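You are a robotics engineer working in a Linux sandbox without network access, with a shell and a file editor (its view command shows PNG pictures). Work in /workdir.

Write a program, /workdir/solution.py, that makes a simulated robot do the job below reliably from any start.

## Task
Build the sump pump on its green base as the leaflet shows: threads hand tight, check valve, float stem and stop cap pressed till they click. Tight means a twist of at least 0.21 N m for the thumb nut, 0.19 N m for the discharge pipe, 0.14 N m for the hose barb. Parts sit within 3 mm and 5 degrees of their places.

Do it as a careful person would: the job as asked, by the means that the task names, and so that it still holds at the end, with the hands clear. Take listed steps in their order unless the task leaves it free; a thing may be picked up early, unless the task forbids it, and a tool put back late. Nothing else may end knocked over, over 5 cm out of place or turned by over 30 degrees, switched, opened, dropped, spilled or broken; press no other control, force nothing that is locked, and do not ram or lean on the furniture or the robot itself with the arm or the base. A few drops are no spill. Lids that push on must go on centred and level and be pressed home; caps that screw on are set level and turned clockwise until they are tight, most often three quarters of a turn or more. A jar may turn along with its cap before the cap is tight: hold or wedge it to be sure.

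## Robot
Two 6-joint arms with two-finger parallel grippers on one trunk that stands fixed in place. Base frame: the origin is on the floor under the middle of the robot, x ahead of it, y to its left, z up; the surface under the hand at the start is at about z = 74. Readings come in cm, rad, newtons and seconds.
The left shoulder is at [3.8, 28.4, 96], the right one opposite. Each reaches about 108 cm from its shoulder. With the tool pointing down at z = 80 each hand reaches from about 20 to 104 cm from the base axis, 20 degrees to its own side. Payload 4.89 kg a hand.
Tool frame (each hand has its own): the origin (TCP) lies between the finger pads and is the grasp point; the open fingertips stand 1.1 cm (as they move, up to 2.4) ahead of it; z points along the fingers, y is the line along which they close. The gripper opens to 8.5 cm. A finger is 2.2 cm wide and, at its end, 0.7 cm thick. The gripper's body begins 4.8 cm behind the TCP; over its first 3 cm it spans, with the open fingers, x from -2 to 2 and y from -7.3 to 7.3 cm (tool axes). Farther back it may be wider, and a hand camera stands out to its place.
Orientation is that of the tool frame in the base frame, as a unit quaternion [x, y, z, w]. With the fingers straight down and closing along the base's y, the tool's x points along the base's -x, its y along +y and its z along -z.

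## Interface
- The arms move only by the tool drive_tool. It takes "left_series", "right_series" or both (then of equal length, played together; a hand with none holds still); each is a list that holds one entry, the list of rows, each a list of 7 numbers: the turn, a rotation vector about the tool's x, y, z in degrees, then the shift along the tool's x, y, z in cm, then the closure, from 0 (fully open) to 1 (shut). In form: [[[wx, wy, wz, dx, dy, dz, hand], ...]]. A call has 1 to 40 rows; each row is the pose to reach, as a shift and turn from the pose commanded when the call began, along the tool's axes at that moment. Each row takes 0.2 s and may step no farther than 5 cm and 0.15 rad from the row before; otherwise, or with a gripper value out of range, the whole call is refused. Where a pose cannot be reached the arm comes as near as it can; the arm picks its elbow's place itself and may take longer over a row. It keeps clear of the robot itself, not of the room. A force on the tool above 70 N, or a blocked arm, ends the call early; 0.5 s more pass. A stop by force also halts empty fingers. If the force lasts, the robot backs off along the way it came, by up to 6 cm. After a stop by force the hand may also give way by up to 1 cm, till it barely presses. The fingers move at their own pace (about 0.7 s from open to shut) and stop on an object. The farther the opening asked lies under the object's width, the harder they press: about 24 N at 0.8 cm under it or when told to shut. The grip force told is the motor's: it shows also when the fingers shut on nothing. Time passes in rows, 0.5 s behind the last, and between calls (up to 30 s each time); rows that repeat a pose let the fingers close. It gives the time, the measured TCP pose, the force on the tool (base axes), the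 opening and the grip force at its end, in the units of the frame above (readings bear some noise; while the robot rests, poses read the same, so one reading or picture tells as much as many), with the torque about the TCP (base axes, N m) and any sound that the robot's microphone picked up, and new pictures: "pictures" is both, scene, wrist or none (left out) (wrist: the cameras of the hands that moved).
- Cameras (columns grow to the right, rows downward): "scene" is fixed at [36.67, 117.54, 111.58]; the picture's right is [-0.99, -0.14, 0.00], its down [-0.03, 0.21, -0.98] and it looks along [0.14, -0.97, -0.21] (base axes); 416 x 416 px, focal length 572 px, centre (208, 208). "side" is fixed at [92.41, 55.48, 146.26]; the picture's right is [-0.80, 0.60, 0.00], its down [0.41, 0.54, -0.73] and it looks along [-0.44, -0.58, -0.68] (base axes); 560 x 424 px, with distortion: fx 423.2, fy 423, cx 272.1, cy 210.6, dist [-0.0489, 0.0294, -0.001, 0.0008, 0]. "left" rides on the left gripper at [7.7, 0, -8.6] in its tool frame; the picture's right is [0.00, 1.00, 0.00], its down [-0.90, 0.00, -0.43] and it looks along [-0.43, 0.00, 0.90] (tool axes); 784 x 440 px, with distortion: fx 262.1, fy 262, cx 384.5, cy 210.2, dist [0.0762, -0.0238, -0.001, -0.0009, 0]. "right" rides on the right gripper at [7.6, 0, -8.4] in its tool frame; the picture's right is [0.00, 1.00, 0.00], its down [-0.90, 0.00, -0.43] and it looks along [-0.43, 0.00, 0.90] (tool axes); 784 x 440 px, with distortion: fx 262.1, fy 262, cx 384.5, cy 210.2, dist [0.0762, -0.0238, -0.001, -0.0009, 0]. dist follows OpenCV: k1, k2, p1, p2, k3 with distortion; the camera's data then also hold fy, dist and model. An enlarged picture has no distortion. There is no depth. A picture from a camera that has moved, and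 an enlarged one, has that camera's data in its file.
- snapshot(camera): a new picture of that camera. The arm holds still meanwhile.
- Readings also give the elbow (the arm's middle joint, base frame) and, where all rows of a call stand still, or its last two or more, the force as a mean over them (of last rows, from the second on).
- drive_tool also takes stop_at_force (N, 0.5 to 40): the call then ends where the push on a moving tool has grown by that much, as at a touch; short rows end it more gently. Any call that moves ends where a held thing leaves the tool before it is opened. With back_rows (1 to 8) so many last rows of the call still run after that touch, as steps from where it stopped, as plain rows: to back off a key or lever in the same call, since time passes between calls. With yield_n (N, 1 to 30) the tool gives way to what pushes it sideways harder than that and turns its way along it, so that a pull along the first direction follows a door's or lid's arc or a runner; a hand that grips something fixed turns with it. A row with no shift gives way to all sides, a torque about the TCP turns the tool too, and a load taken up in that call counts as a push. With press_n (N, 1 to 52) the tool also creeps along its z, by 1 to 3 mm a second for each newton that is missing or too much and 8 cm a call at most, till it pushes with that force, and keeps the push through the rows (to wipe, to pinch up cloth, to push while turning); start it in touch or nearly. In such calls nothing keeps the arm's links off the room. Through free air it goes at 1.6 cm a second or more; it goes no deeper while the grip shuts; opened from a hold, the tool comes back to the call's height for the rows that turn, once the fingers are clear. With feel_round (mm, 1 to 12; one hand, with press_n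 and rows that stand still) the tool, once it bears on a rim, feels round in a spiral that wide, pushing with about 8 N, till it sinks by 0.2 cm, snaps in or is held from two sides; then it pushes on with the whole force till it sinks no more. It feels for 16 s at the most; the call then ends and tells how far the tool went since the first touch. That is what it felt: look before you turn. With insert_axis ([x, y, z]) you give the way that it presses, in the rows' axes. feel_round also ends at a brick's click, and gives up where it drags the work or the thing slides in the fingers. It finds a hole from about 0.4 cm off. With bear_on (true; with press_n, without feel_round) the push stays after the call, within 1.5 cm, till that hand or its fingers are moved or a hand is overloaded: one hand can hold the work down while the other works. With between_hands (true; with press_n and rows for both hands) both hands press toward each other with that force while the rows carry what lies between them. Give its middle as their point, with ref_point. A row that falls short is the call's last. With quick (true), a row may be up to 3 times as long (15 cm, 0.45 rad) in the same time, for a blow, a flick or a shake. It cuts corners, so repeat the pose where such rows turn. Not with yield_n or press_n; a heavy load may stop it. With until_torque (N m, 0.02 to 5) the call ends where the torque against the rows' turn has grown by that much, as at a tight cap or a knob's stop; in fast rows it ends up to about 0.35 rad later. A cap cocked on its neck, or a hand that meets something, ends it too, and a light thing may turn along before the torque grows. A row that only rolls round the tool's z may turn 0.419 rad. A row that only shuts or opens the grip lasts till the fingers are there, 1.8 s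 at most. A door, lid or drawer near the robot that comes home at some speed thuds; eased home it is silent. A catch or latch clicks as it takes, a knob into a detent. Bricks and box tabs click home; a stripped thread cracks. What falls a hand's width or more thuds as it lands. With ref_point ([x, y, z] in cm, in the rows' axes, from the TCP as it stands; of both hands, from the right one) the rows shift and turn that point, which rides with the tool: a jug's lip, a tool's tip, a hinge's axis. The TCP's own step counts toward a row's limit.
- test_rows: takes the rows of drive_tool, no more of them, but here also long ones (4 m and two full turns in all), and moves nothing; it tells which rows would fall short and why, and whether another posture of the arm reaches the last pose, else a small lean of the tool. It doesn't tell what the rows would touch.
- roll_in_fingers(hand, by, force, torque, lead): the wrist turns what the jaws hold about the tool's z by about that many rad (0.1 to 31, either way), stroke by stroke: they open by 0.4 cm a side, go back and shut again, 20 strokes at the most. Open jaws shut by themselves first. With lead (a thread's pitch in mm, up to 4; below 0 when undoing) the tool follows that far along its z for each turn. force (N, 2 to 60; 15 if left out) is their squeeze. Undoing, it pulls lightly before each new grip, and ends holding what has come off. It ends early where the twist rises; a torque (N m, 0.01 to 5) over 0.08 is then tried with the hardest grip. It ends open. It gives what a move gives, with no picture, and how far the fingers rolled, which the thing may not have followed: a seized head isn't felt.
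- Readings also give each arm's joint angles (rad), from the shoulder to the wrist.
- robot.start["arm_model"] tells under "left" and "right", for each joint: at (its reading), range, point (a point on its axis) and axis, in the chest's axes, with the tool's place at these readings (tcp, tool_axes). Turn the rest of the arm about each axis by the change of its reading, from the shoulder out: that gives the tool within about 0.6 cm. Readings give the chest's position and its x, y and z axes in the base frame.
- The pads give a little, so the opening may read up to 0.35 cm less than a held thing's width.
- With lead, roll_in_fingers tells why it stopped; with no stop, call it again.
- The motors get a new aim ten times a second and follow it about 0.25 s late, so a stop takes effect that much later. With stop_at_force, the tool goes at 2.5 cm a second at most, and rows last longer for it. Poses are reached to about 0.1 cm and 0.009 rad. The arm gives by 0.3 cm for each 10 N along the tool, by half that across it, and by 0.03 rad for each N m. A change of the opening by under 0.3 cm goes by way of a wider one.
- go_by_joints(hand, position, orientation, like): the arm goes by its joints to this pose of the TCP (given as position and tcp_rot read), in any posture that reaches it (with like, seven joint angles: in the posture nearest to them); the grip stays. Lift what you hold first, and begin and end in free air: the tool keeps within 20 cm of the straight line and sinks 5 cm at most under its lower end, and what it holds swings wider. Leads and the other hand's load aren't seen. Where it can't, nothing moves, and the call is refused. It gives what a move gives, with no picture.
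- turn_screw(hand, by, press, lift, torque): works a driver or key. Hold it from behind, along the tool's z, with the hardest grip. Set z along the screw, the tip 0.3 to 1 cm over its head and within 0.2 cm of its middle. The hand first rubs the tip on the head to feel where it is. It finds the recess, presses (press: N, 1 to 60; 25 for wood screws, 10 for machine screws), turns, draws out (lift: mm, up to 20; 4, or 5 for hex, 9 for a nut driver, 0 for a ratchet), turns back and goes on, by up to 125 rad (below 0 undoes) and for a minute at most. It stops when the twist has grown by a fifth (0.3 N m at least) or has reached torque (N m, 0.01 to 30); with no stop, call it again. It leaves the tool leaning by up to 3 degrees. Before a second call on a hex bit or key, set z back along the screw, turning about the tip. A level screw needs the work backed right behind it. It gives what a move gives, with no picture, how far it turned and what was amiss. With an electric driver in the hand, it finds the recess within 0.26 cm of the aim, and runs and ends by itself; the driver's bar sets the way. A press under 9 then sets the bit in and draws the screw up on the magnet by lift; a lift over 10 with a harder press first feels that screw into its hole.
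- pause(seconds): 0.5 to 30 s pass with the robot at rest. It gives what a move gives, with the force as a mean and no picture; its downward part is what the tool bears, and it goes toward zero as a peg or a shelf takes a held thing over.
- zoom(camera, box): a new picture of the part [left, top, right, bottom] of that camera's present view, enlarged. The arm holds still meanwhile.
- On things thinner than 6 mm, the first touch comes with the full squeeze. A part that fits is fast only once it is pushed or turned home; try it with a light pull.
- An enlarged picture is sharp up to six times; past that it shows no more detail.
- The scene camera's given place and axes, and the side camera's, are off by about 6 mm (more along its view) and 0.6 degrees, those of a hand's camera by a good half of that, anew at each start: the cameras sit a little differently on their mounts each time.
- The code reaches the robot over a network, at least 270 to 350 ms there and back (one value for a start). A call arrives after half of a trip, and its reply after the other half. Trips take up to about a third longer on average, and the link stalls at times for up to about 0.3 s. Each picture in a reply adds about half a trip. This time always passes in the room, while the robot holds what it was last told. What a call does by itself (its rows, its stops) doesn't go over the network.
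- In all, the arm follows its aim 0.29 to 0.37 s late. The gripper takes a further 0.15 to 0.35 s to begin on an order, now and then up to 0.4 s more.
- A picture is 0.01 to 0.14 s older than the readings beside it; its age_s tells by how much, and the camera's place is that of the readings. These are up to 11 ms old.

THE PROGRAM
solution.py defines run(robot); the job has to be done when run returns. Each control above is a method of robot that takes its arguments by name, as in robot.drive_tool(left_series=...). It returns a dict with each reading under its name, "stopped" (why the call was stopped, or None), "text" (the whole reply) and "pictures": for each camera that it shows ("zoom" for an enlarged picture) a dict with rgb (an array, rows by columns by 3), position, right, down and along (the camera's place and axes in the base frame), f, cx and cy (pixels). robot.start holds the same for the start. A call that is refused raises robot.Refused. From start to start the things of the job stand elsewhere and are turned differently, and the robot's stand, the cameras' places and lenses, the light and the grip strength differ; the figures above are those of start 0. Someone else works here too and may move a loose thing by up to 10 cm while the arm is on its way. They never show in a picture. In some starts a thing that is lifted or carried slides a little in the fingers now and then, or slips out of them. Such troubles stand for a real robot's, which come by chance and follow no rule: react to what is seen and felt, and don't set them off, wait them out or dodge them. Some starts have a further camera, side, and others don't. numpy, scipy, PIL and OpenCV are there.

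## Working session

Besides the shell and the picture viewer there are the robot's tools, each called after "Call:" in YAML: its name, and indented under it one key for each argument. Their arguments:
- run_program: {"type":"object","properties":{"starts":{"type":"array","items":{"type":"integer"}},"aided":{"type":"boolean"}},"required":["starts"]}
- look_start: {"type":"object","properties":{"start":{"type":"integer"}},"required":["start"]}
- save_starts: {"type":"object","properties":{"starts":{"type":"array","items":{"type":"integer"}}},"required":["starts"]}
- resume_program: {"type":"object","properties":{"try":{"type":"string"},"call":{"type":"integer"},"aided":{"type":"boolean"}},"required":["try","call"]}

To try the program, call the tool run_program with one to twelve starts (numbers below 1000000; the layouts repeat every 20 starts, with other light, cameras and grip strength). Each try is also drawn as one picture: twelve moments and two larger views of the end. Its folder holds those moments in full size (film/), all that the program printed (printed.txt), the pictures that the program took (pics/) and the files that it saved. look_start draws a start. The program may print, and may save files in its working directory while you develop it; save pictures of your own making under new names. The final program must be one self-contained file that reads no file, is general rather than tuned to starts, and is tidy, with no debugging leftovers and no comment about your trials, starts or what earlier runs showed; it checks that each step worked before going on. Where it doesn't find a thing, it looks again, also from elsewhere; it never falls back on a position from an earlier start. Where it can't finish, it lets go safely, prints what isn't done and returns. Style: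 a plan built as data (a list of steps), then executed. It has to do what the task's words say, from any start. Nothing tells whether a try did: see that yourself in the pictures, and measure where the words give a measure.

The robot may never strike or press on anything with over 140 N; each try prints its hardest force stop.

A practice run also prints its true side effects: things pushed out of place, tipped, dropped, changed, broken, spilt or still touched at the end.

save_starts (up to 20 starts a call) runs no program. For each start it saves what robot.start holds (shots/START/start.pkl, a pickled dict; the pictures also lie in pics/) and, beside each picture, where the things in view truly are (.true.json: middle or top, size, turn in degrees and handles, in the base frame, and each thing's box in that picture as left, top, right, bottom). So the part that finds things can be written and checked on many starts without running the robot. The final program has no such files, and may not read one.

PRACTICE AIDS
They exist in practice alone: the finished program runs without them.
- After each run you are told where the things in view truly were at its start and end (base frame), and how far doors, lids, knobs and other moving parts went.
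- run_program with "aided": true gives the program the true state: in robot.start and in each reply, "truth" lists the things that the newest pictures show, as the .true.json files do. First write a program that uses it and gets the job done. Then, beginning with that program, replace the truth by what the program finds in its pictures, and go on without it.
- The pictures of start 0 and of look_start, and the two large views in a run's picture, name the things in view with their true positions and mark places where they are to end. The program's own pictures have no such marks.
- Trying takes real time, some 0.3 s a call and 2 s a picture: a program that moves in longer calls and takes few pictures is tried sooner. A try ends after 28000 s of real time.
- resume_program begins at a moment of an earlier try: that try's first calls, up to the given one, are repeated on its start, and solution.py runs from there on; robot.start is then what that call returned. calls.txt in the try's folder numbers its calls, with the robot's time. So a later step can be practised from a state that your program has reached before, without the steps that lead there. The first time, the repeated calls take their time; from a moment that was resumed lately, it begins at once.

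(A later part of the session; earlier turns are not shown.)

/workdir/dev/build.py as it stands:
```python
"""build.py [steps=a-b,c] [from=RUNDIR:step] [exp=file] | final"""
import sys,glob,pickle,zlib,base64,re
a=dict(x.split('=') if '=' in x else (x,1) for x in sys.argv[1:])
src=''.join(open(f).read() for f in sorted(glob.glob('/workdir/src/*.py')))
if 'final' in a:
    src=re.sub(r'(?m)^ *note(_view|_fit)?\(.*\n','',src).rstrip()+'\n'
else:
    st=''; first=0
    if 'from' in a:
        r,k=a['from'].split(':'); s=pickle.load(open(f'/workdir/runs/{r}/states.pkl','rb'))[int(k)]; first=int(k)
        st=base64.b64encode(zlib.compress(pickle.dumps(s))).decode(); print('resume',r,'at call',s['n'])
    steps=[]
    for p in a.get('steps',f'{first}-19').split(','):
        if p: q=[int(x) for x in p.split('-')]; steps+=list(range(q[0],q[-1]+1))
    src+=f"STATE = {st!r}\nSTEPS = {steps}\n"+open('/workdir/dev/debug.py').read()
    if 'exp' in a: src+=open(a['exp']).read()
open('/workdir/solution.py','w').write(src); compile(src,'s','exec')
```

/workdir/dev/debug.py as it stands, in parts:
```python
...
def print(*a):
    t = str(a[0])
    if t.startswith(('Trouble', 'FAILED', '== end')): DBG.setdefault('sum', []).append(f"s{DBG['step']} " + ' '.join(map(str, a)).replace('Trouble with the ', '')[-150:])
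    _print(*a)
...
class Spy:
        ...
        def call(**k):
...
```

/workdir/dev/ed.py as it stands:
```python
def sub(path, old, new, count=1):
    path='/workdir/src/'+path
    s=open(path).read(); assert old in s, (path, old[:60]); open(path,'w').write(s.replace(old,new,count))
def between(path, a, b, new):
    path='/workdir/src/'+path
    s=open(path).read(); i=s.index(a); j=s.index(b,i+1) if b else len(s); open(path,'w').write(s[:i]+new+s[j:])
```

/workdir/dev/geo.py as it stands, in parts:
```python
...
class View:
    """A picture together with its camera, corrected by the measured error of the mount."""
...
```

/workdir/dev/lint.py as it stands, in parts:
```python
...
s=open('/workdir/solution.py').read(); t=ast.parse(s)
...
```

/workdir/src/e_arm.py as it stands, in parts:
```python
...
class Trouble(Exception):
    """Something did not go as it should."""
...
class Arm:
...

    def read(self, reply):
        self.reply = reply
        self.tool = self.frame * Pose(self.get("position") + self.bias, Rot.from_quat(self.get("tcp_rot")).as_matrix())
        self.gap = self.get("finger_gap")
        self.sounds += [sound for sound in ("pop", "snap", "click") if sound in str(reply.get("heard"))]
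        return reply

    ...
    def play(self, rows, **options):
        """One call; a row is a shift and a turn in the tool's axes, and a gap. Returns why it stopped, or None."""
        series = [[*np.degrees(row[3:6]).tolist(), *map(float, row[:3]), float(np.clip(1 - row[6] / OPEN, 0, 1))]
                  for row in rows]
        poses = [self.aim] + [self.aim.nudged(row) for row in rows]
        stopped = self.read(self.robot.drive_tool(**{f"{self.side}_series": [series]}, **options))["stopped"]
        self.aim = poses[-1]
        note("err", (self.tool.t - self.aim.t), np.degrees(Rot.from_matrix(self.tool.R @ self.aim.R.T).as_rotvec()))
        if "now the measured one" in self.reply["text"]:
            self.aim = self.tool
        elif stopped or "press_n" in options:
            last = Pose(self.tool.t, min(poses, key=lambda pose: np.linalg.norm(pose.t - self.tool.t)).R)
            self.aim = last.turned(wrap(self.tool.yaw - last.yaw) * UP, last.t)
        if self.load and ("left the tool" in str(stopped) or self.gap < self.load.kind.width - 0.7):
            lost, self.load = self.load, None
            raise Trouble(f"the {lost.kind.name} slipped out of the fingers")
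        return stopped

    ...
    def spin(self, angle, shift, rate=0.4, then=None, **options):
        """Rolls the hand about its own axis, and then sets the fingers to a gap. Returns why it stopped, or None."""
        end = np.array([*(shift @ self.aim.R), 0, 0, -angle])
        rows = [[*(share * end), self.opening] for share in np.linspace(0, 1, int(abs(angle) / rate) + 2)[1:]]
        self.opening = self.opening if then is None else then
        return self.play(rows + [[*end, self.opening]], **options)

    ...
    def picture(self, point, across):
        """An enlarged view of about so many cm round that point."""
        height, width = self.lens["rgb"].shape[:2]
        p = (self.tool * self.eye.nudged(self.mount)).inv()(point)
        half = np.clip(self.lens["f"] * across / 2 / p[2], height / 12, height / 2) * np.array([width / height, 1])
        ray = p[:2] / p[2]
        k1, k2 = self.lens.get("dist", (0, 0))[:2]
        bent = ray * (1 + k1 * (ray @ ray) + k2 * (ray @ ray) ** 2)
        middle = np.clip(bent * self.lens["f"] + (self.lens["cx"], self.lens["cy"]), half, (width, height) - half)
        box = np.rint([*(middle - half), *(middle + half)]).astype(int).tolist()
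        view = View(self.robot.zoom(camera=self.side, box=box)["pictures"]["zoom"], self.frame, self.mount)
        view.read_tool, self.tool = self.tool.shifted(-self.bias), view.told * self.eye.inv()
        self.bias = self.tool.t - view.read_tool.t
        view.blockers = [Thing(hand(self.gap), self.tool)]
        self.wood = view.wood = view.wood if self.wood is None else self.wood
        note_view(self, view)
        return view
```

```bash
cd /workdir; cat src/g_job.py
```

```text
# ---------------------------------------------------------------------------------------------
# The job
# ---------------------------------------------------------------------------------------------

SURE = 0.33         # the least score at which a part counts as seen where it is expected
FAINT = 0.22        # the same, for a view from afar, or of a part that lies or is half hidden
FOUND = 0.42        # the same, where it may lie anywhere and in any way
CLEAR = 21.5        # height over the bench at which nothing of the kit is in the way
TRIES = 10          # for each step


class Job:
    def __init__(self, robot):
        self.sounds = []            # what either arm has heard during the present step
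        self.arms = [Arm(robot, side, self.sounds) for side in ("left", "right")]
        self.arm = self.arms[0]     # the one at work; the other waits aside
        self.bench = 74.0
        self.site = None
        self.origin = None          # where the load was taken from
        self.holder = None          # the right hand, while it holds a part of the work

    # -- Moving -------------------------------------------------------------------------------

    @property
    def other(self):
        return self.arms[1 - self.arms.index(self.arm)]

    def lifted(self, pose):
        """The pose, raised till the hand is clear of the kit."""
        lowest = min(pose(self.arm.outline)[:, 2].min(), self.arm.limbs_at(pose)[:, 2].min() - LIMB)
        return pose.shifted(UP * max(self.bench + CLEAR - lowest, 0))

    def travel(self, goal):
        """Takes the empty hand up and across, to the goal or to above it."""
        self.arm.go(self.lifted(self.arm.aim), self.lifted(goal), within=np.inf)

    def carry(self, pose):
        """Takes the load low and gently to that pose, or to as far above it as the things round it ask for."""
        self.arm.go(*self.site.road(self.arm, pose * self.arm.load.pose.inv()), step=2.1)

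    def park(self):
        rest = pointing_down((45, 52 * self.arm.sign, self.bench + 36), 0)
        if np.linalg.norm(self.arm.tool.t - rest.t) > 3:
            self.travel(rest)

    def employ(self, arm):
        """Makes this the arm at work, with the other one out of its way."""
        self.arm = arm
        self.arm = self.other
        self.park()
        self.arm = arm

    def employ_at(self, place):
        """Changes arms if that place lies well on the side of the other one."""
        if place[1] * self.arm.sign < -14:
            self.employ(self.other)

    # -- Looking ------------------------------------------------------------------------------

    def overview(self, x, y):
        """A wide picture of the bench from high above that place."""
        self.arm.opening = OPEN
        self.travel(pointing_down((x, y, self.bench + 36), -self.arm.sign * np.pi / 2))
        return self.arm.picture(self.arm.tool((0, 0, 36)), 37)

    def close_look(self, thing, margin=3):
        return self.arm.picture(thing.middle, 2 * thing.kind.radius + 0.6 * thing.kind.height + margin)

    def look_from(self, centre, yaw, lean, distance, across):
        """A picture of that point, with the hand turned by yaw and leant to the side of its camera."""
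        self.arm.opening = OPEN
        self.travel(upright(centre, yaw) * tipped(-lean) * Pose((0, 0, distance), DOWN))
        return self.arm.picture(centre, across)

    def looks_round(self, centre, distance, across):
        """Pictures of that point from three sides, one after the other."""
        heading = self.arm.heading(centre)
        for roll in np.copysign(2.1, self.arm.roll(self.arm.aim)) * np.array([1, 0, -1]):
            yield self.look_from(centre, heading + roll, 0.25, distance, across)

    def find_base(self):
        """Finds the base and trues the camera on it. Returns its pose as this arm has it, and a wide view."""
        arm = self.arm
        for x, y in ((58, 5), (70, 15), (50, -10), (50, 25), (66, -5)):
            view = self.overview(x, y * arm.sign)
            found = sightings([view], BASE, np.array([40.0, -30.0]), (90, 30), self.bench, [])
            note("base", [(round(s, 2), t.pose.t) for s, t in found])
            score, base = ranked([*found, (0, None)])[0]
            if score > SURE:
                sides = np.radians([(-90 * arm.sign, 0), (0, 15), (45 * arm.sign, -15), (90 * arm.sign, 0)])
                views = [self.look_from(base.pose(UP * 4), yaw, lean, 21, 19) for yaw, lean in sides]
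                pose, mount = calibrate(views, base.pose)
                note("calibrated", pose.t, np.degrees(pose.yaw), mount, agreement(views, BASE, pose, []))
                if agreement(views, BASE, pose, [])[0] > 0.6:
                    arm.true_eye(views, mount)
                    return pose, view
        raise Trouble(f"the {arm.side} camera does not find the green base")

    def survey(self):
        """Trues both arms on the base and finds what stands round it."""
        views = []
        for arm in self.arms:
            self.employ(arm)
            pose, first = self.find_base()
            site = self.site = self.site or Site(Thing(BASE, pose))
            x, y, self.bench = site.base.pose.t
            arm.frame = site.base.pose * pose.inv()
            arm.tool, arm.aim = arm.frame * arm.tool, arm.frame * arm.aim
            first.camera = arm.frame * first.told.nudged(arm.mount)
            views += [first] + [self.overview(x + dx, y + dy * arm.sign) for dx, dy in ((5, 18), (-12, 20))]
        site.edge = bench_edge(views, site.base.pose)
        low, high = np.array([site.edge - 2, y - 44]), (x + 32, y + 38)
        kinds = site.missing()
        found = [sighting for kind in dict.fromkeys(kinds)
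                 for sighting in sightings(views, kind, low, high, self.bench, [site.base], tries=25)]
        for _, part in ranked(best_set(kinds, [f for f in found if f[0] > SURE])):
            others = np.vstack([t.hoops for t in site.things])
            if (np.linalg.norm(others[:, :2] - part.pose.t[:2], axis=1) > others[:, 3] + 0.5).all():
                note("found", part.kind.name, round(_, 2), part.pose.t, site.edge - x)
                site.add(part, views)
        site.fixtures.append(leaflet_in(views, site.base.pose, site.things))

    def check_base(self):
        """Measures the base anew. If it has been pushed, so has all that is built on it."""
        base, others = self.site.base, self.site.things[1:]
        views, pose = list(self.looks_round(base.pose(UP * 4), 23, 24)), base.pose
        for spans in ((1.5, 1.5, 0, 0, 0, 0), (0.3, 0.3, 0, 0, 0, 0.08)):
            pose = slide(views, BASE, others, Freedom(pose, spans))
        pose = refine(views, BASE, others, Freedom(pose, spans))
        note("base again", pose.t - base.pose.t, np.degrees(pose.yaw - base.pose.yaw), match(views, BASE, pose, others), match(views, BASE, base.pose, others))
        if match(views, BASE, pose, others) > match(views, BASE, base.pose, others) + 0.15:
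            push = pose * base.pose.inv()
            for thing in [base, *self.site.built]:
                thing.pose = push * thing.pose

    def still_there(self, view, part, span, least):
        """Measures a loose part anew, and tells whether it is where it was."""
        blockers = self.site.around(part.middle, 8, but=part)
        pose = locate([view], part.kind, part.pose, blockers, span)
        seen = (likeness([view], part.kind, pose, blockers) > least
                or match([view], part.kind, pose, blockers) > least + 0.22)
        note("look", part.kind.name, likeness([view], part.kind, pose, blockers), match([view], part.kind, pose, blockers), pose.t - part.pose.t)
        note_fit(view, part.kind, pose)
        if seen:
            part.pose = pose
        return seen

    def mistaken(self, view, part):
        """Whether a standing part, seen from close by, is upside down or more like another one of its colour."""
        if part.kind is CAP and part.pose.tilt < 0.1 and hollowness([view], end_over_end(CAP, part.pose)) > 0.25:
            return True
        site, blockers = self.site, self.site.around(part.middle, 8, but=part)
        rivals = {t.kind for t in site.loose if t.kind.colour == part.kind.colour} - {part.kind}
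        if not rivals or part.pose.tilt > 0.1 or abs(part.pose.t[2] - self.bench) > 0.2:
            return False
        best = max(match([view], kind, locate([view], kind, part.pose, blockers, 0.4), blockers) for kind in rivals)
        note("rival", best)
        return best > match([view], part.kind, part.pose, blockers) + 0.1

    def examine(self, kind, spot):
        """Looks at a spot from three sides for a stray part of that kind's colour. Returns whether one is there."""
        self.employ_at(spot)
        views = list(self.looks_round(spot, 14, 12 + max(2 * kind.radius, kind.height)))
        kinds = [other for other in dict.fromkeys(self.site.missing()) if other.colour == kind.colour]
        score, part = ranked(stray_at(views, other, spot, self.site) for other in kinds)[0]
        note("examined", part and part.kind.name, spot, score, part and (part.middle - (0, 0, self.bench)), part and np.degrees(part.pose.tilt))
        if score > FOUND:
            note_fit(views[0], part.kind, part.pose); note_fit(views[1], part.kind, part.pose); note_fit(views[2], part.kind, part.pose)
            self.site.add(part, views)
        return score > FOUND

    def spots_in(self, view, kind):
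        """Where a wide view suggests such a part, as (strength, place). Parts that it shows gone are struck off."""
        site, under = self.site, self.arm.tool.t[:2]
        for part in list(site.loose):
            shown = view.shows(part.points, site.around(part.middle, 15, but=part)).mean()
            if shown > 0.7 and part.pose.tilt < 0.1 and not self.still_there(view, part, 0.5, FAINT):
                site.loose.remove(part)
        standing = sightings([view], kind, under - (25, 20), under + (25, 20), self.bench, site.things)
        spots = Clue(view, kind, site).spots() + [(score, part.middle) for score, part in standing if site.is_new(part)]
        note("spots", [(round(float(s), 2), p.round().tolist()) for s, p in ranked(spots)[:4] if site.may_lie_at(p)])
        return [(strength, spot) for strength, spot in spots if site.may_lie_at(spot)]

    def seek(self, kind):
        """Looks for a part that is not known, first under the hand. Returns whether it, or one like it, turned up.

        Strong hints are followed at once, faint ones after the whole bench has been looked over.
        """
        start, (x, y, _), spots, tried = self.arm.tool.t[:2], self.site.base.pose.t, [], []
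        posts = sorted(product((x - 18, x + 4), y + np.array([-27, -9, 9, 27])), key=lambda p: np.hypot(*(p - start)))
        posts.insert(0, np.clip(start, (x - 18, y - 30), (x + 8, y + 30)))
        for post, least in zip(posts, [0.22] + [0.38] * 7 + [0.17]):
            self.employ_at(post)
            spots += self.spots_in(self.overview(*post), kind)
            for strength, spot in ranked(spots):
                if strength > least and len(tried) < 18 and all(np.linalg.norm(spot - t) > 4 for t in tried):
                    tried.append(spot)
                    if self.examine(kind, spot):
                        return True
        return False

    def find_strays(self):
        """Seeks each part whose whereabouts are not known, also those that turn out to be gone meanwhile."""
        lost = []
        for _ in PLAN:
            kind = next((kind for kind in self.site.missing() if kind not in lost), None)
            if kind and not self.seek(kind):
                lost.append(kind)

    # -- Taking a part ------------------------------------------------------------------------

    def confirm(self, part, margin, span):
        """Measures a part before the fingers close in on it."""
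        view = self.close_look(part, margin)
        if margin > 5 and view.shows(part.points).mean() < 0.9:
            return
        if not self.still_there(view, part, span, FAINT if part.pose.tilt > 1 else SURE):
            self.site.loose.remove(part)
            raise Trouble(f"the {part.kind.name} was not where it had been")
        if margin < 5 and self.mistaken(view, part):
            self.site.loose = [t for t in self.site.loose if t.kind.colour != part.kind.colour]
            raise Trouble(f"something else was taken for the {part.kind.name}")

    def descend(self, tool):
        """Feels its way down with open fingers to a grip."""
        arm = self.arm
        if arm.move(tool.shifted(UP), tool.shifted(0.25 * UP), step=0.5, stop_at_force=5):
            raise Trouble("the fingers met something on their way down")
        arm.aim = arm.aim.shifted(0.6 * (arm.tool.t - arm.aim.t))
        arm.move(tool, stop_at_force=5)

    def take(self, part, hold):
        """Grips a loose part."""
        arm, kind, site = self.arm, part.kind, self.site
        arm.opening = kind.width + SPREAD
        self.travel(part.pose * hold)
        self.confirm(part, 11, 0.8)
        site.failed.append(part.pose * hold)
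        above = part.points[:, 2].max() + 2.5 - (part.pose * hold)((0, 0, tip_lead(kind.width)))[2]
        arm.go((part.pose * hold).shifted(UP * above), step=2.5)
        self.confirm(part, 3, 0.3)
        self.descend(part.pose * hold)
        arm.set_gap(kind.width - SQUEEZE)
        if not (arm.grips(kind) and self.still_there(self.close_look(part), part, 0.3, FAINT)):
            raise Trouble(f"the fingers did not shut on the {kind.name}")
        site.failed.pop()
        site.loose.remove(part)
        arm.load, self.origin = Thing(kind, arm.tool.inv() * part.pose), part.pose
        note("held", arm.load.pose.t - hold.inv().t)

    # -- Bringing it to its place -------------------------------------------------------------

    def measure_grip(self, view):
        """Looks whether the part has slid or swung in the fingers, and if so measures how it sits now.

        A change along the line of sight cannot be told from blur, and does not count.
        """
        arm = self.arm
        kind, blockers, poses = arm.load.kind, self.site.around(arm.tool.t, 8), [arm.carried.pose]
        before, plumb = Trace(view, kind, poses[0], blockers, 0.1), pointing_down(arm.tool.t, arm.tool.yaw)
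        shares, swing = [before.agreement() + 0.15], min(0.3, 1.2 / kind.height)
        for spans, doubt in (((0.08, 0, 1.0, 0, 0, 0), 0), ((0.7, 0, 1.2, 0, swing, 0), 0.1)):
            if max(shares) < 0.65 or not doubt:
                pose = slide([view], kind, blockers, Freedom(poses[0], spans, plumb))
                pose = refine([view], kind, blockers, Freedom(pose, (0.06, 0.1, 0.1, 0.01, 0.03, 0), plumb))
                shows = abs(before.offsets(pose)) / before.scale > 0.25 * np.linalg.norm(pose.t - poses[0].t)
                poses.append(pose)
                shares.append(shows.any() * agreement([view], kind, pose, blockers)[0] - doubt)
< truncated 2 characters >      note("in hand", np.array(shares), "moved", *[np.r_[(arm.tool.inv() * pose).t - arm.load.pose.t, np.degrees(Rot.from_matrix((arm.tool.inv() * pose).R @ arm.load.pose.R.T).as_rotvec())[1]] for pose in poses[1:]])
        note_fit(view, kind, poses[np.argmax(shares)])
        arm.load.pose = arm.tool.inv() * poses[np.argmax(shares)]

    def measure_seat(self, view, seat):
        """The seat, corrected by the little that the base is seen to be off in this view."""
        base = self.site.base
        blockers = [self.arm.carried, *self.site.around(seat.t, 8, but=base)]
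        pose = refine([view], BASE, blockers, Freedom(base.pose, (0.1, 0.1, 0, 0, 0, 0)))
        share, count = agreement([view], BASE, pose, blockers)
        shift = pose.t - base.pose.t
        note("seat", round(share, 2), count, shift)
        note_fit(view, BASE, pose, blockers)
        return seat.shifted(0.7 * shift) if share > SURE and count > 30 and np.linalg.norm(shift) < 0.15 else seat

    def bring(self, step, seat):
        """Carries the part to just above its entry. Returns the seat as measured there."""
        arm, above = self.arm, seat.shifted(UP * (step.entry - step.at[2] + 1.5))
        self.carry(above)
        if arm.carried.pose.t[2] > above.t[2] + 3:
            self.measure_grip(self.close_look(arm.carried))
            arm.go(Pose((*above.t[:2], arm.carried.pose.t[2]), above.R) * arm.load.pose.inv(),
                   above * arm.load.pose.inv(), step=1.5)
        view = self.close_look(arm.carried, 7)
        self.measure_grip(view)
        return self.measure_seat(view, seat)

    def lower(self, step, seat):
        """Lowers the part till it bears where it should; where it catches, it feels for the hole."""
        def too_high():
            return (arm.carried.pose.t - seat.t)[2] > step.early + step.catch + 0.3 and not self.clicked

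        arm = self.arm
        seated = seat * arm.load.pose.inv()
        arm.settle(seated.shifted(UP * min(step.entry + 0.5 - step.at[2], (arm.carried.pose.t - seat.t)[2])))
        note("over", arm.carried.pose.t - seat.t)
        end = seated.shifted(UP * (step.early or -0.3))
        for _ in range(2):
            arm.move(end, step=0.25, stop_at_force=8)
            note("lowered", arm.carried.pose.t - seat.t)
            if too_high():
                arm.bear_down(12, 3, feel_round=3)
                note("felt", arm.carried.pose.t - seat.t)
            if not too_high():
                return
            end = Pose((*arm.tool.t[:2], end.t[2]), end.R)
        self.measure_grip(self.close_look(arm.carried))
        if too_high():
            raise Trouble(f"the {step.kind.name} does not go into its place")

    def let_go(self, kind):
        """Opens the fingers and draws them up from the part."""
        arm = self.arm
        arm.load = None
        arm.set_gap(kind.width + LOOSE)
        arm.go(arm.aim.shifted(UP * 1.5), step=0.5)
        arm.go(arm.aim.shifted(UP * (kind.height - kind.tips + 2)), step=2)

    def put_down(self, pose):
        """Sets the load down at that pose, outside the work. Unless it stands, it has to be sought anew."""
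        arm, kind = self.arm, self.arm.load.kind
        self.carry(pose.shifted(UP * 2))
        self.measure_grip(self.close_look(arm.carried))
        tool = pose * arm.load.pose.inv()
        arm.go(tool.shifted(UP * (arm.aim.t[2] - tool.t[2])))
        arm.move(tool.shifted(-0.3 * UP), step=0.5, stop_at_force=4)
        self.let_go(kind)
        if pose.tilt < 0.1:
            self.site.loose.append(Thing(kind, pose))

    def inspect(self, step, seat):
        """Looks whether the part sits in its place; in doubt, from three sides."""
        def in_place():
            off = pose.t - seat.t
            note("inspect", match(views, kind, pose, blockers), off, np.degrees(pose.tilt))
            return match(views, kind, pose, blockers) > 0.5 and np.hypot(*off[:2]) < 0.35 and abs(off[2]) < 0.38

        kind, blockers = step.kind, self.site.around(seat.t, 8)
        views = [self.close_look(Thing(kind, seat))]
        self.arm.aim = self.arm.tool
        pose = slide(views, kind, blockers, Freedom(seat, (0, 0, 1.5, 0, 0, 0)))
        pose = refine(views, kind, blockers, Freedom(pose, (0.05, 0.05, 0.3, 0.01, 0.01, 0)))
        note_fit(views[0], kind, pose, blockers)
        if not in_place():
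            views = list(self.looks_round(Thing(kind, seat).middle, 14, 2 * kind.radius + 0.6 * kind.height + 4))
            pose = locate_freely(views, kind, seat, blockers)
            if not in_place() or pose.tilt > 0.08:
                raise Trouble(f"the {kind.name} does not sit in its place")
        self.site.built.append(Thing(kind, seat))

    # -- Making it fast -----------------------------------------------------------------------

    @property
    def clicked(self):
        """Whether a catch has taken during this step, and has not popped open since."""
        return self.sounds[-1:] in (["snap"], ["click"])

    def press(self, step, seat):
        """Presses the part till it clicks: in the grip, and failing that from above with the shut fingertips."""
        arm, kind = self.arm, step.kind
        if not self.clicked:
            arm.bear_down(20, 8)
            note("pressed", arm.carried.pose.t - seat.t)
        self.let_go(kind)
        for force in (28, 45):
            if not self.clicked:
                top = pointing_down(seat(UP * (kind.height + tip_lead(0))), arm.aim.yaw)
                arm.set_gap(0)
                arm.settle(top.shifted(UP * 1.8))
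                arm.move(top, step=0.25, stop_at_force=6)
                arm.bear_down(force, 8)
                note("pushed", arm.tool.t - top.t)
                arm.opening = kind.width + LOOSE
                arm.go(arm.aim.shifted(UP * 3.5), step=1)
        if not self.clicked:
            raise Trouble(f"the {kind.name} does not click")

    def regrip(self, kind, roll, centre):
        """Lets go of a part that sits fast, and grips it anew with the last joint at that turn."""
        arm = self.arm
        arm.set_gap(kind.width + LOOSE)
        arm.spin(roll - arm.roll(arm.aim), centre - arm.aim.t, then=kind.width - SQUEEZE)
        if arm.get("finger_force") < 15:
            arm.set_gap(arm.opening)
        if not arm.grips(kind):
            raise Trouble(f"the fingers lost the {kind.name}")

    def wind(self, step, centre, height, angle):
        """Turns the part by strokes of the wrist, that far at most. Returns whether it became tight.

        Once the thread bears, the strokes are short and slow, and the twist is read after each.
        """
        arm, twists = self.arm, []
        low, high = self.site.sweep(arm, step, arm.roll(arm.aim))
        roll = low
        while angle > 0.3:
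            if roll - low < 0.4:
                self.regrip(step.kind, high, centre + height * UP)
                roll = high
            stroke = np.clip(1.6 * step.torque - twists[-1], 0.12, 0.35) if twists else min(roll - low, angle)
            sink = step.pitch * stroke / (2 * np.pi)
            if twists:
                stopped = arm.spin(-stroke, -sink * UP, 0.1)
            else:
                stopped = arm.spin(-stroke, -(sink + 0.05) * UP, until_torque=0.11)
            twists.append(arm.get("moment")[2])
            note("stroke", roll - arm.roll(arm.aim), "twist", twists[-1], "height", height)
            if any(np.mean(twists[-n:]) > step.torque + 0.055 / np.sqrt(n) for n in range(1, len(twists) + 1)):
                return True
            if not stopped and max(twists[-3:]) < 0.08 and len(twists) != 2:
                twists = []
            done, roll = roll - arm.roll(arm.aim), arm.roll(arm.aim)
            angle -= max(done, 0.3)
            height = max(height - sink * done / stroke, 0)
            centre = centre + 0.006 * np.array(arm.get("contact_force")) * (1, 1, 0)
        return False

    def screw(self, step, seat):
        """Starts the thread with a quarter turn in the grip that brought the part, then winds it down."""
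        arm = self.arm
        foot, arm.load = arm.carried.pose.t, None
        arm.move(arm.aim.turned(-np.pi / 2 * UP, foot).shifted(-0.12 * UP), until_torque=step.torque)
        angle = 2 * np.pi * (step.turns - 0.25 if step.turns else step.catch / step.pitch + 3)
        tight = self.wind(step, (seat * grip(step.kind)).t, step.catch - 0.25 * step.pitch, angle)
        note("tight", tight)
        self.let_go(step.kind)
        if not (tight or step.turns):
            raise Trouble(f"the {step.kind.name} does not get tight")

    def reach_for(self, step, roll):
        """Brings the open fingers round a part that sits in its place."""
        kind, tool = step.kind, self.site.holding(self.arm, step, roll)
        self.arm.opening = kind.width + SPREAD
        self.travel(tool)
        self.arm.go(tool.shifted(UP * (kind.height - kind.tips + 1)), step=2)
        self.descend(tool)

    def steady(self, kind):
        """Has the right hand hold a built part from the side, where there is room, and leaves the left one at work."""
        self.employ(self.arms[1])
        arm, part = self.arm, next(t for t in self.site.built if t.kind is kind)
        tool = self.site.side_grip(arm, part)
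        if tool:
            back = tool.nudged([0, 0, -5, 0, 0, 0])
            arm.opening = kind.width + SPREAD
            self.travel(back)
            arm.go(back.shifted(UP * 6), step=2)
            if arm.move(back, tool, step=0.5, stop_at_force=6):
                self.site.failed.append(tool)
                raise Trouble(f"the fingers met something on their way to the {kind.name}")
            arm.settle(tool)
            arm.set_gap(kind.width - SQUEEZE)
            self.holder = Thing(hand(arm.gap, camera=True), arm.tool)
            self.site.fixtures.append(self.holder)
            self.arm = self.other

    def unhand(self):
        """Takes the right hand off the part that it held."""
        if self.holder:
            self.site.fixtures.remove(self.holder)
            self.holder = None
            self.park()
            self.arm = self.arms[1]
            self.arm.set_gap(self.arm.gap + SPREAD)
            self.arm.go(self.arm.aim.nudged([0, 0, -5, 0, 0, 0]), step=1)

    def tighten(self, step):
        if step.hold:
            self.steady(step.hold)
        self.reach_for(step, self.site.sweep(self.arm, step, 0)[1])
        tight = self.wind(step, self.site.holding(self.arm, step, 0).t, 0.05, 6 * np.pi)
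        note("tight", tight)
        self.let_go(step.kind)
        self.unhand()
        return tight

    def face(self, step):
        """Turns the motor in its place till its label faces the way that the leaflet shows."""
        arm, motor = self.arm, Thing(step.kind, self.site.place_of(step))
        views = [self.look_from(motor.pose(4 * UP), 0, 0.35, 14, 13)]
        more = self.looks_round(motor.pose(4 * UP), 14, 13)
        while (bearing := label_bearing(views, motor, [self.site.base])) is None:
            views.append(next(more, None))
            if views[-1] is None:
                raise Trouble("the label of the motor is not to be seen")
        if abs(bearing) < np.radians(1.5):
            return True
        self.reach_for(step, bearing / 2)
        arm.set_gap(step.kind.width - SQUEEZE)
        arm.spin(-bearing, 0 * UP, 0.25, until_torque=0.2)
        self.let_go(step.kind)
        return False

    # -- Steps --------------------------------------------------------------------------------

    def fit(self, step):
        """Brings a part into its place and makes it fast. Returns False if it only got as far as a detour."""
        site, place = self.site, self.site.place_of(step).t
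        parts = [part for part in site.loose if part.kind is step.kind]
        if not parts:
            raise Lost(f"the {step.kind.name} is not to be seen")
        part = min(parts, key=lambda p: np.linalg.norm(p.pose.t - place) + 50 * p.pose.tilt)
        off = part.pose.t - place
        entered = np.linalg.norm(off[:2]) < 0.4 and off[2] < step.entry - step.at[2] - 0.3 and part.pose.tilt < 0.1
        if entered and (step.how == "set" or self.clicked) and off[2] < 0.25:
            site.loose.remove(part)
            site.built.append(part)
            return True
        part, arm, hold, goal, seat = site.next_move([self.arm, self.other], step, part)
        self.employ(arm)
        if entered and goal is step:
            part.pose = Pose(part.pose.t, seat.R)
        self.take(part, hold)
        if goal is not step:
            self.put_down(seat)
            return False
        aim = seat if entered else self.bring(step, seat)
        self.lower(step, aim)
        if step.how == "screw":
            self.screw(step, aim)
        elif step.how == "click":
            self.press(step, aim)
        else:
            self.let_go(step.kind)
        self.inspect(step, seat)
        return True

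    def come_clear(self):
        """Puts back what the hand still carries, and takes the hands off the work."""
        arm = self.arm
        if arm.load:
            self.put_down(self.origin)
        else:
            arm.set_gap(min(arm.gap + LOOSE, OPEN))
            arm.go(self.lifted(arm.aim), step=2)
        self.unhand()

    def perform(self, step):
        """Tries a step till it is done. Returns whether it is."""
        action, troubled, tries = {"face": self.face, "tighten": self.tighten}.get(step.how, self.fit), False, 0
        self.sounds.clear()
        while tries < TRIES:
            try:
                if troubled:
                    self.come_clear()
                self.find_strays()
                if troubled:
                    self.check_base()
                troubled, tries = False, tries + 1
                if action(step):
                    return True
            except Trouble as trouble:
                print(f"Trouble with the {step.kind.name}: {trouble}")
                troubled, tries = True, tries + troubled + 4 * isinstance(trouble, Lost)
        return False

    def withdraw(self):
        """Leaves the work with both hands empty and clear."""
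        try:
            if self.site and (self.arm.load or self.arm.get("finger_force") > 5 or self.other.get("finger_force") > 5):
                self.come_clear()
            self.employ(self.other)
            self.park()
        except Trouble as trouble:
            print(f"The hands could not be parked: {trouble}")


def run(robot):
    job, left = Job(robot), list(PLAN)
    try:
        job.survey()
        for step in PLAN:
            if job.perform(step):
                left.remove(step)
            elif step.entry:
                break
    except (Trouble, robot.Refused) as trouble:
        print(f"Stopped: {trouble}")
    job.withdraw()
    if left:
        print("Not done: " + ", ".join(f"{step.how} the {step.kind.name}" for step in left))
    else:
        print("The pump is built.")
```

```bash
cd /workdir; ls runs/033_start99 runs/033_start99/pics | tail -20; ls runs/033_start99/film; head -5 runs/033_start99/calls.txt; cat dev/pics.py; grep -n "def sweep" -A28 src/f_site.py; grep -n "PLAN" -A30 src/b_kit.py | tail -40
```

```text
307_zoom.json
307_zoom.png
314_zoom.json
314_zoom.png
316_zoom.json
316_zoom.png
320_zoom.json
320_zoom.png
323_zoom.json
323_zoom.png
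366_zoom.json
366_zoom.png
392_zoom.json
392_zoom.png
394_zoom.json
394_zoom.png
398_zoom.json
398_zoom.png
400_zoom.json
400_zoom.png
00_0s.png
01_28s.png
02_98s.png
03_125s.png
04_160s.png
05_205s.png
06_270s.png
07_338s.png
08_424s.png
09_530s.png
10_692s.png
11_824s.png
1 2.5 s drive_tool
2 6.5 s drive_tool
3 6.8 s zoom
4 9.3 s drive_tool
5 9.7 s zoom
"""pics.py run calls(comma) [cols] [scale]"""
import sys, cv2, numpy as np, glob
run=glob.glob('/workdir/runs/'+sys.argv[1]+'*')[0]
ids=[]
for p in sys.argv[2].split(','):
    a=[int(x) for x in p.split('-')]; ids+=list(range(a[0],a[-1]+1))
cols=int(sys.argv[3]) if len(sys.argv)>3 else 3; sc=float(sys.argv[4]) if len(sys.argv)>4 else 0.6
ims=[]
for i in ids:
    f=glob.glob(f'{run}/pics/{i:03d}_*.png')
    if not f: continue
    im=np.ascontiguousarray(cv2.imread(f[0])[::-1,::-1]); im=cv2.resize(im,(int(784*sc),int(440*sc)),interpolation=cv2.INTER_AREA); cv2.putText(im,str(i),(5,25),0,0.8,(0,255,0),2); ims.append(im)
while len(ims)%cols: ims.append(ims[0]*0)
cv2.imwrite('/tmp/a.png',np.vstack([np.hstack(ims[i:i+cols]) for i in range(0,len(ims),cols)]))
206:    def sweep(self, arm, step, near):
207-        """The turns of the last joint between which the hand can roll about the part; the range next to near."""
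208-        rolls, hoops, gap = np.linspace(-2.8, 2.8, 57), self.in_the_way(step), step.kind.width + LOOSE
209-        room = np.array([self.room(arm, self.holding(arm, step, roll), gap, hoops) for roll in rolls])
210-        clear = room > min(0.7, room.max() - 0.1)
211-        ranges = np.cumsum(~clear)[clear]
212-        note("sweep", rolls[clear][ranges == ranges[np.argmin(abs(rolls[clear] - near))]][[0, -1]], room[::4])
213-        return rolls[clear][ranges == ranges[np.argmin(abs(rolls[clear] - near))]][[0, -1]]
214-
215-    def side_grip(self, arm, part):
216-        """A pose from which the hand holds a standing part low down and from the side, or None."""
217-        hoops = self.hoops()
218-        hoops = hoops[np.linalg.norm(hoops[:, :2] - part.pose.t[:2], axis=1) > 1]
219-        tools = [part.pose * grip(replace(part.kind, tips=part.kind.tips - 1), turn, -1.05)
220-                 for turn in np.radians(range(0, 360, 5))]
221-        strains = [max(self.strain(arm, tool.nudged([0, 0, -back, 0, 0, 0]), part.kind.width + SPREAD, hoops, 0)
222-                       for back in (0, 5)) + 4 * tool.R[0, 2] ** 2 for tool in tools]
223-        note("side grip", min(strains), tools[np.argmin(strains)].R[:, 2], self.room(arm, tools[np.argmin(strains)], part.kind.width + SPREAD, hoops))
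224-        return tools[np.argmin(strains)] if min(strains) < np.inf else None
225-
226-    def low_road(self, arm, *goals):
227-        """Poses that take the load up, over and to above the last goal, no higher than the things on the way ask."""
228-        outline, hoops = arm.outline, self.hoops()
229-        poses, heights = [arm.aim], []
230-        for goal in goals:
231-            poses += arm.path(poses[-1], goal, 2.0)
232-        for pose in poses:
233-            low = pose.shifted(UP * (self.bench + 4 - pose(outline)[:, 2].min()))
234-            rise = max(headroom(low(outline), hoops, 2.0), headroom(arm.limbs_at(low), hoops, LIMB + 2))
130:PLAN = [
131-    Step("set", BUSH, (0, 0, 1.4), entry=3.0),
132-    Step("set", IMPELLER, (0, 0, 2.2), entry=4.2),
133-    Step("set", INLET, (0, 0, 3.6), entry=4.2),
134-    Step("set", SCREEN, (0, 0, 4.8), entry=5.4),
135-    Step("set", PLATE, (0, 0, 7.0), entry=10.7),
136-    Step("set", SEAL, (0, 0, 8.3), entry=10.7, early=1.0),
137-    Step("set", MOTOR, (0, 0, 8.3), entry=10.7),
138-    Step("face", MOTOR, (0, 0, 8.3)),
139-    Step("set", YOKE, (0, 0, 15.8), entry=ROD_TOP),
140-    Step("screw", NUT, (-ROD_X, 0, 16.8), entry=ROD_TOP, catch=0.57, pitch=0.1, torque=0.21, turns=5.2),
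141-    Step("screw", NUT, (ROD_X, 0, 16.8), entry=ROD_TOP, catch=0.57, pitch=0.1, torque=0.21),
142-    Step("tighten", NUT, (-ROD_X, 0, 16.8), pitch=0.1, torque=0.21),
143-    Step("screw", PIPE, (0, BOSS_Y, 3.43), entry=4.56, catch=0.6, pitch=0.2, torque=0.19),
144-    Step("click", VALVE, (0, BOSS_Y, 9.93), entry=11.93, catch=0.6),
145-    Step("screw", BARB, (0, BOSS_Y, 14.73), entry=15.93, catch=0.6, pitch=0.2, torque=0.14, turns=2.7),
146-    Step("tighten", BARB, (0, BOSS_Y, 14.73), hold=VALVE, pitch=0.2, torque=0.14),
147-    Step("click", STEM, (0, SOCKET_Y, 1.4), entry=3.4, catch=0.6),
148-    Step("set", SPACER, (0, SOCKET_Y, 3.4), entry=16.4, early=4.5),
149-    Step("set", FLOAT, (0, SOCKET_Y, 6.4), entry=16.4, early=0.3),
150-    Step("click", CAP, (0, SOCKET_Y, 15.3), entry=16.4, catch=0.6),
151-]
152-
153-
```

```bash
cd /workdir; python3 dev/pics.py 033_start99 366,392,394,398,400 2 0.7; python3 - <<'E'
import cv2,numpy as np
a=cv2.imread('/tmp/a.png'); b=cv2.imread('runs/033_start99/film/11_824s.png'); print(a.shape,b.shape)
E
ls runs/033_start99; sed -n 300,365p runs/033_start99/calls.txt | awk '{printf "%s:%s:%s ", $1,$2,substr($4,1,1)}'; echo; for r in 033_start98 033_start97; do grep -c . runs/$r/calls.txt; done
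```

```text
(924, 1096, 3) (400, 640, 3)
calls.txt
film
film.png
pics
printed.txt
solution.py
300:687.6:d 301:691.5:d 302:693.7:d 303:698.5:d 304:702.4:d 305:704.6:d 306:709.6:d 307:713.5:d 308:715.5:d 309:717.2:d 310:722.0:d 311:723.7:d 312:725.5:d 313:727.1:d 314:728.7:d 315:730.2:d 316:731.8:d 317:733.3:d 318:734.9:d 319:737.1:d 320:738.9:d 321:740.4:d 322:740.8:z 323:745.0:d 324:746.5:d 325:748.7:d 326:750.0:d 327:751.8:d 328:753.6:d 329:757.0:d 330:759.8:d 331:761.5:d 332:763.1:d 333:764.7:d 334:766.2:d 335:767.8:d 336:769.4:d 337:771.2:d 338:772.8:d 339:774.3:d 340:775.9:d 341:778.3:d 342:780.9:d 343:782.7:d 344:784.3:d 345:790.1:d 346:792.9:d 347:793.2:z 348:795.6:d 349:795.9:z 350:799.5:d 351:800.9:d 352:802.6:d 353:803.0:z 354:806.9:d 355:807.2:z 356:809.2:d 357:810.5:d 358:811.9:d 359:813.8:d 360:817.5:d 361:819.4:d 362:824.1:d 
568
507
```

View /tmp/a.png

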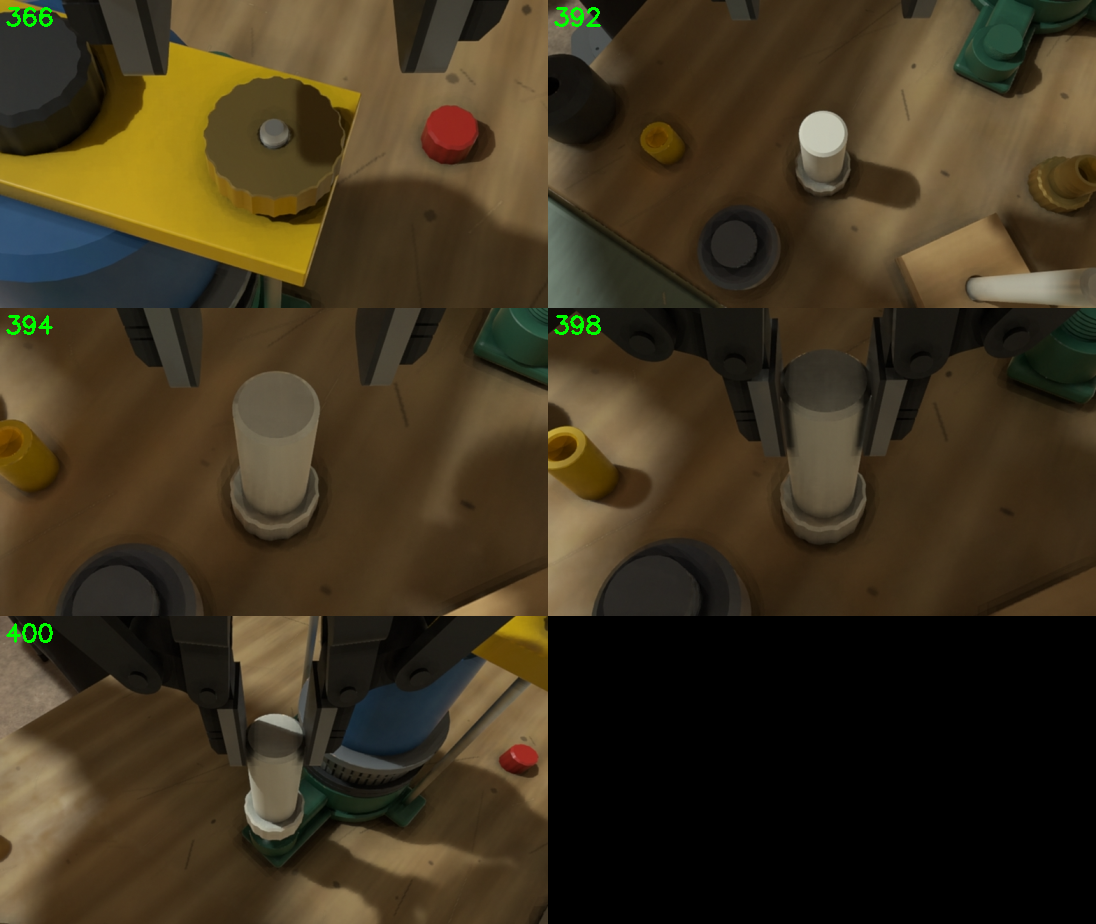

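View /workdir/runs/033_start99/film/11_824s.png

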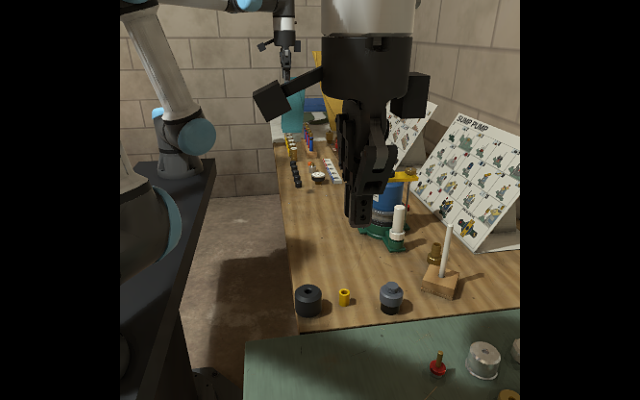

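```bash
cd /workdir; cat > solution.py <<'E'
import numpy as np
def run(robot):
    sign = 1
    for axis in (2, 0):
        for shift in (0.01, 0.03, 0.049, 0.051, 0.08, 0.099, 0.101, 0.15, 0.199, 0.21, 0.29, 0.31, 0.49, 0.51, 1.0):
            row = [0, 0, sign * np.degrees(0.39), 0, 0, 0, 0.0]
            row[3 + axis] = shift * sign
            try:
                robot.drive_tool(left_series=[[row]])
                print(axis, shift, "ok"); sign = -sign
            except robot.Refused as e:
                print(axis, shift, e)
E
```

```text
(no output)
```

Call:
run_program:
  starts: [0]

```text
start 0: the program ran to its end; ended at 24 s after 30 calls; force stops 0; side effects: none; picture: runs/034_start0/film.png
truly, at the start (base frame, cm): thrust bush middle [67.7, 16.4, 74.4], turned -15.0 degrees; impeller middle [49.4, 16.8, 78.2], turned -104.0 degrees; inlet plate middle [63.1, 27.2, 75.3], turned -83.0 degrees; intake screen middle [48.6, 27.2, 75.4], turned -88.0 degrees; seal plate middle [77.2, 20.9, 75.4], turned -3.0 degrees; shaft seal middle [79.6, 5.6, 74.6], turned 17.0 degrees; pump motor middle [49.9, -13.0, 79.0], turned 177.0 degrees; pump yoke middle [46.2, 1.5, 74.5], turned -8.0 degrees; float spacer middle [54.3, -5.4, 75.5], turned -157.0 degrees; float middle [45.0, -26.3, 76.5], turned 81.0 degrees; thumb nut middle [54.6, 4.5, 74.7], turned -58.0 degrees; thumb nut middle [79.2, -0.7, 74.7], turned 118.0 degrees; discharge pipe middle [60.1, -19.5, 78.2], turned -71.0 degrees; check valve middle [53.0, -22.6, 77.0], turned -70.0 degrees; hose barb middle [76.0, -17.5, 76.5], turned 3.0 degrees; float stem middle [73.1, -25.0, 82.3], turned -74.0 degrees
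truly, at the end (base frame, cm): thrust bush middle [67.7, 16.4, 74.4], turned -15.0 degrees; impeller middle [49.4, 16.8, 78.2], turned -104.0 degrees; inlet plate middle [63.1, 27.2, 75.3], turned -83.0 degrees; intake screen middle [48.6, 27.2, 75.4], turned -88.0 degrees; seal plate middle [77.2, 20.9, 75.4], turned -3.0 degrees; shaft seal middle [79.6, 5.6, 74.6], turned 17.0 degrees; pump motor middle [49.9, -13.0, 79.0], turned 177.0 degrees; pump yoke middle [46.2, 1.5, 74.5], turned -8.0 degrees; float spacer middle [54.3, -5.4, 75.5], turned -157.0 degrees; float middle [45.0, -26.3, 76.5], turned 81.0 degrees; thumb nut middle [54.6, 4.5, 74.7], turned -58.0 degrees; thumb nut middle [79.2, -0.7, 74.7], turned 118.0 degrees; discharge pipe middle [60.1, -19.5, 78.2], turned -71.0 degrees; check valve middle [53.0, -22.6, 77.0], turned -70.0 degrees; hose barb middle [76.0, -17.5, 76.5], turned 3.0 degrees; float stem middle [73.1, -25.0, 82.3], turned -74.0 degrees
2 0.01 ok
2 0.03 ok
2 0.049 ok
2 0.051 ok
2 0.08 ok
2 0.099 ok
2 0.101 ok
2 0.15 ok
2 0.199 row 1 steps farther than a row can; nothing moved
2 0.21 row 1 steps farther than a row can; nothing moved
2 0.29 row 1 steps farther than a row can; nothing moved
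2 0.31 row 1 steps farther than a row can; nothing moved
2 0.49 row 1 steps farther than a row can; nothing moved
2 0.51 row 1 steps farther than a row can; nothing moved
2 1.0 row 1 steps farther than a row can; nothing moved
0 0.01 ok
0 0.03 ok
0 0.049 ok
0 0.051 ok
0 0.08 ok
0 0.099 ok
0 0.101 ok
0 0.15 ok
0 0.199 row 1 steps farther than a row can; nothing moved
0 0.21 row 1 steps farther than a row can; nothing moved
0 0.29 row 1 steps farther than a row can; nothing moved
0 0.31 row 1 steps farther than a row can; nothing moved
0 0.49 row 1 steps farther than a row can; nothing moved
0 0.51 row 1 steps farther than a row can; nothing moved
0 1.0 row 1 steps farther than a row can; nothing moved
```

```bash
cd /workdir; python3 - <<'E'
exec(open('dev/ed.py').read())
sub('e_arm.py','''        rows = [[*(share * end), self.opening] for share in np.linspace(0, 1, int(abs(angle) / rate) + 2)[1:]]
''','''        count = int(max(abs(angle) / rate, np.linalg.norm(shift) / 0.1)) + 1     # a fast roll may hardly shift
        rows = [[*(share * end), self.opening] for share in np.arange(1, count + 1) / count]
''')
sub('e_arm.py','''        stopped = self.read(self.robot.drive_tool(**{f"{self.side}_series": [series]}, **options))["stopped"]
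''','''        stopped = self.read(self.call("drive_tool", **{f"{self.side}_series": [series]}, **options))["stopped"]
''')
sub('e_arm.py','''View(self.robot.zoom(camera=self.side, box=box)["pictures"]["zoom"], self.frame, self.mount)''','''View(self.call("zoom", camera=self.side, box=box)["pictures"]["zoom"], self.frame, self.mount)''')
sub('e_arm.py','''    def read(self, reply):
''','''    def call(self, control, **arguments):
        try:
            return getattr(self.robot, control)(**arguments)
        except self.robot.Refused as refusal:
            raise Trouble(f"the robot refused a call: {refusal}") from refusal

    def read(self, reply):
''')
sub('g_job.py','''    except (Trouble, robot.Refused) as trouble:
''','''    except Trouble as trouble:
''')
E
grep -n "robot\." src/*.py; python3 dev/build.py final && python3 dev/lint.py
python3 - <<'E'
import cv2,numpy as np,glob
ims=[]
for r in sorted(glob.glob('/workdir/runs/033_*')):
    f=sorted(glob.glob(r+'/pics/*_zoom.png'),key=lambda s:int(s.split('/')[-1].split('_')[0]))
    if not f: continue
    im=np.ascontiguousarray(cv2.imread(f[-1])[::-1,::-1]); im=cv2.resize(im,(392,220),interpolation=cv2.INTER_AREA); cv2.putText(im,r.split('start')[-1],(5,25),0,0.8,(0,255,0),2); ims.append(im)
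while len(ims)%3: ims.append(ims[0]*0)
cv2.imwrite('/tmp/a.png',np.vstack([np.hstack(ims[i:i+3]) for i in range(0,len(ims),3)]))
E
```

```text
src/e_arm.py:49:        model = robot.start["arm_model"][side]
src/e_arm.py:52:        self.shoulder = joint[0] + robot.start["chest position"]
src/e_arm.py:62:        self.lens = robot.start["pictures"][side]
src/e_arm.py:63:        self.read(robot.start)
src/e_arm.py:70:        except self.robot.Refused as refusal:
word 1198 """Takes note of a loose part that the views show, and of the block if it is the stem that stands in it."""
unused def run
unused local edges {'eye'}
undefined top x
1969 lines
```

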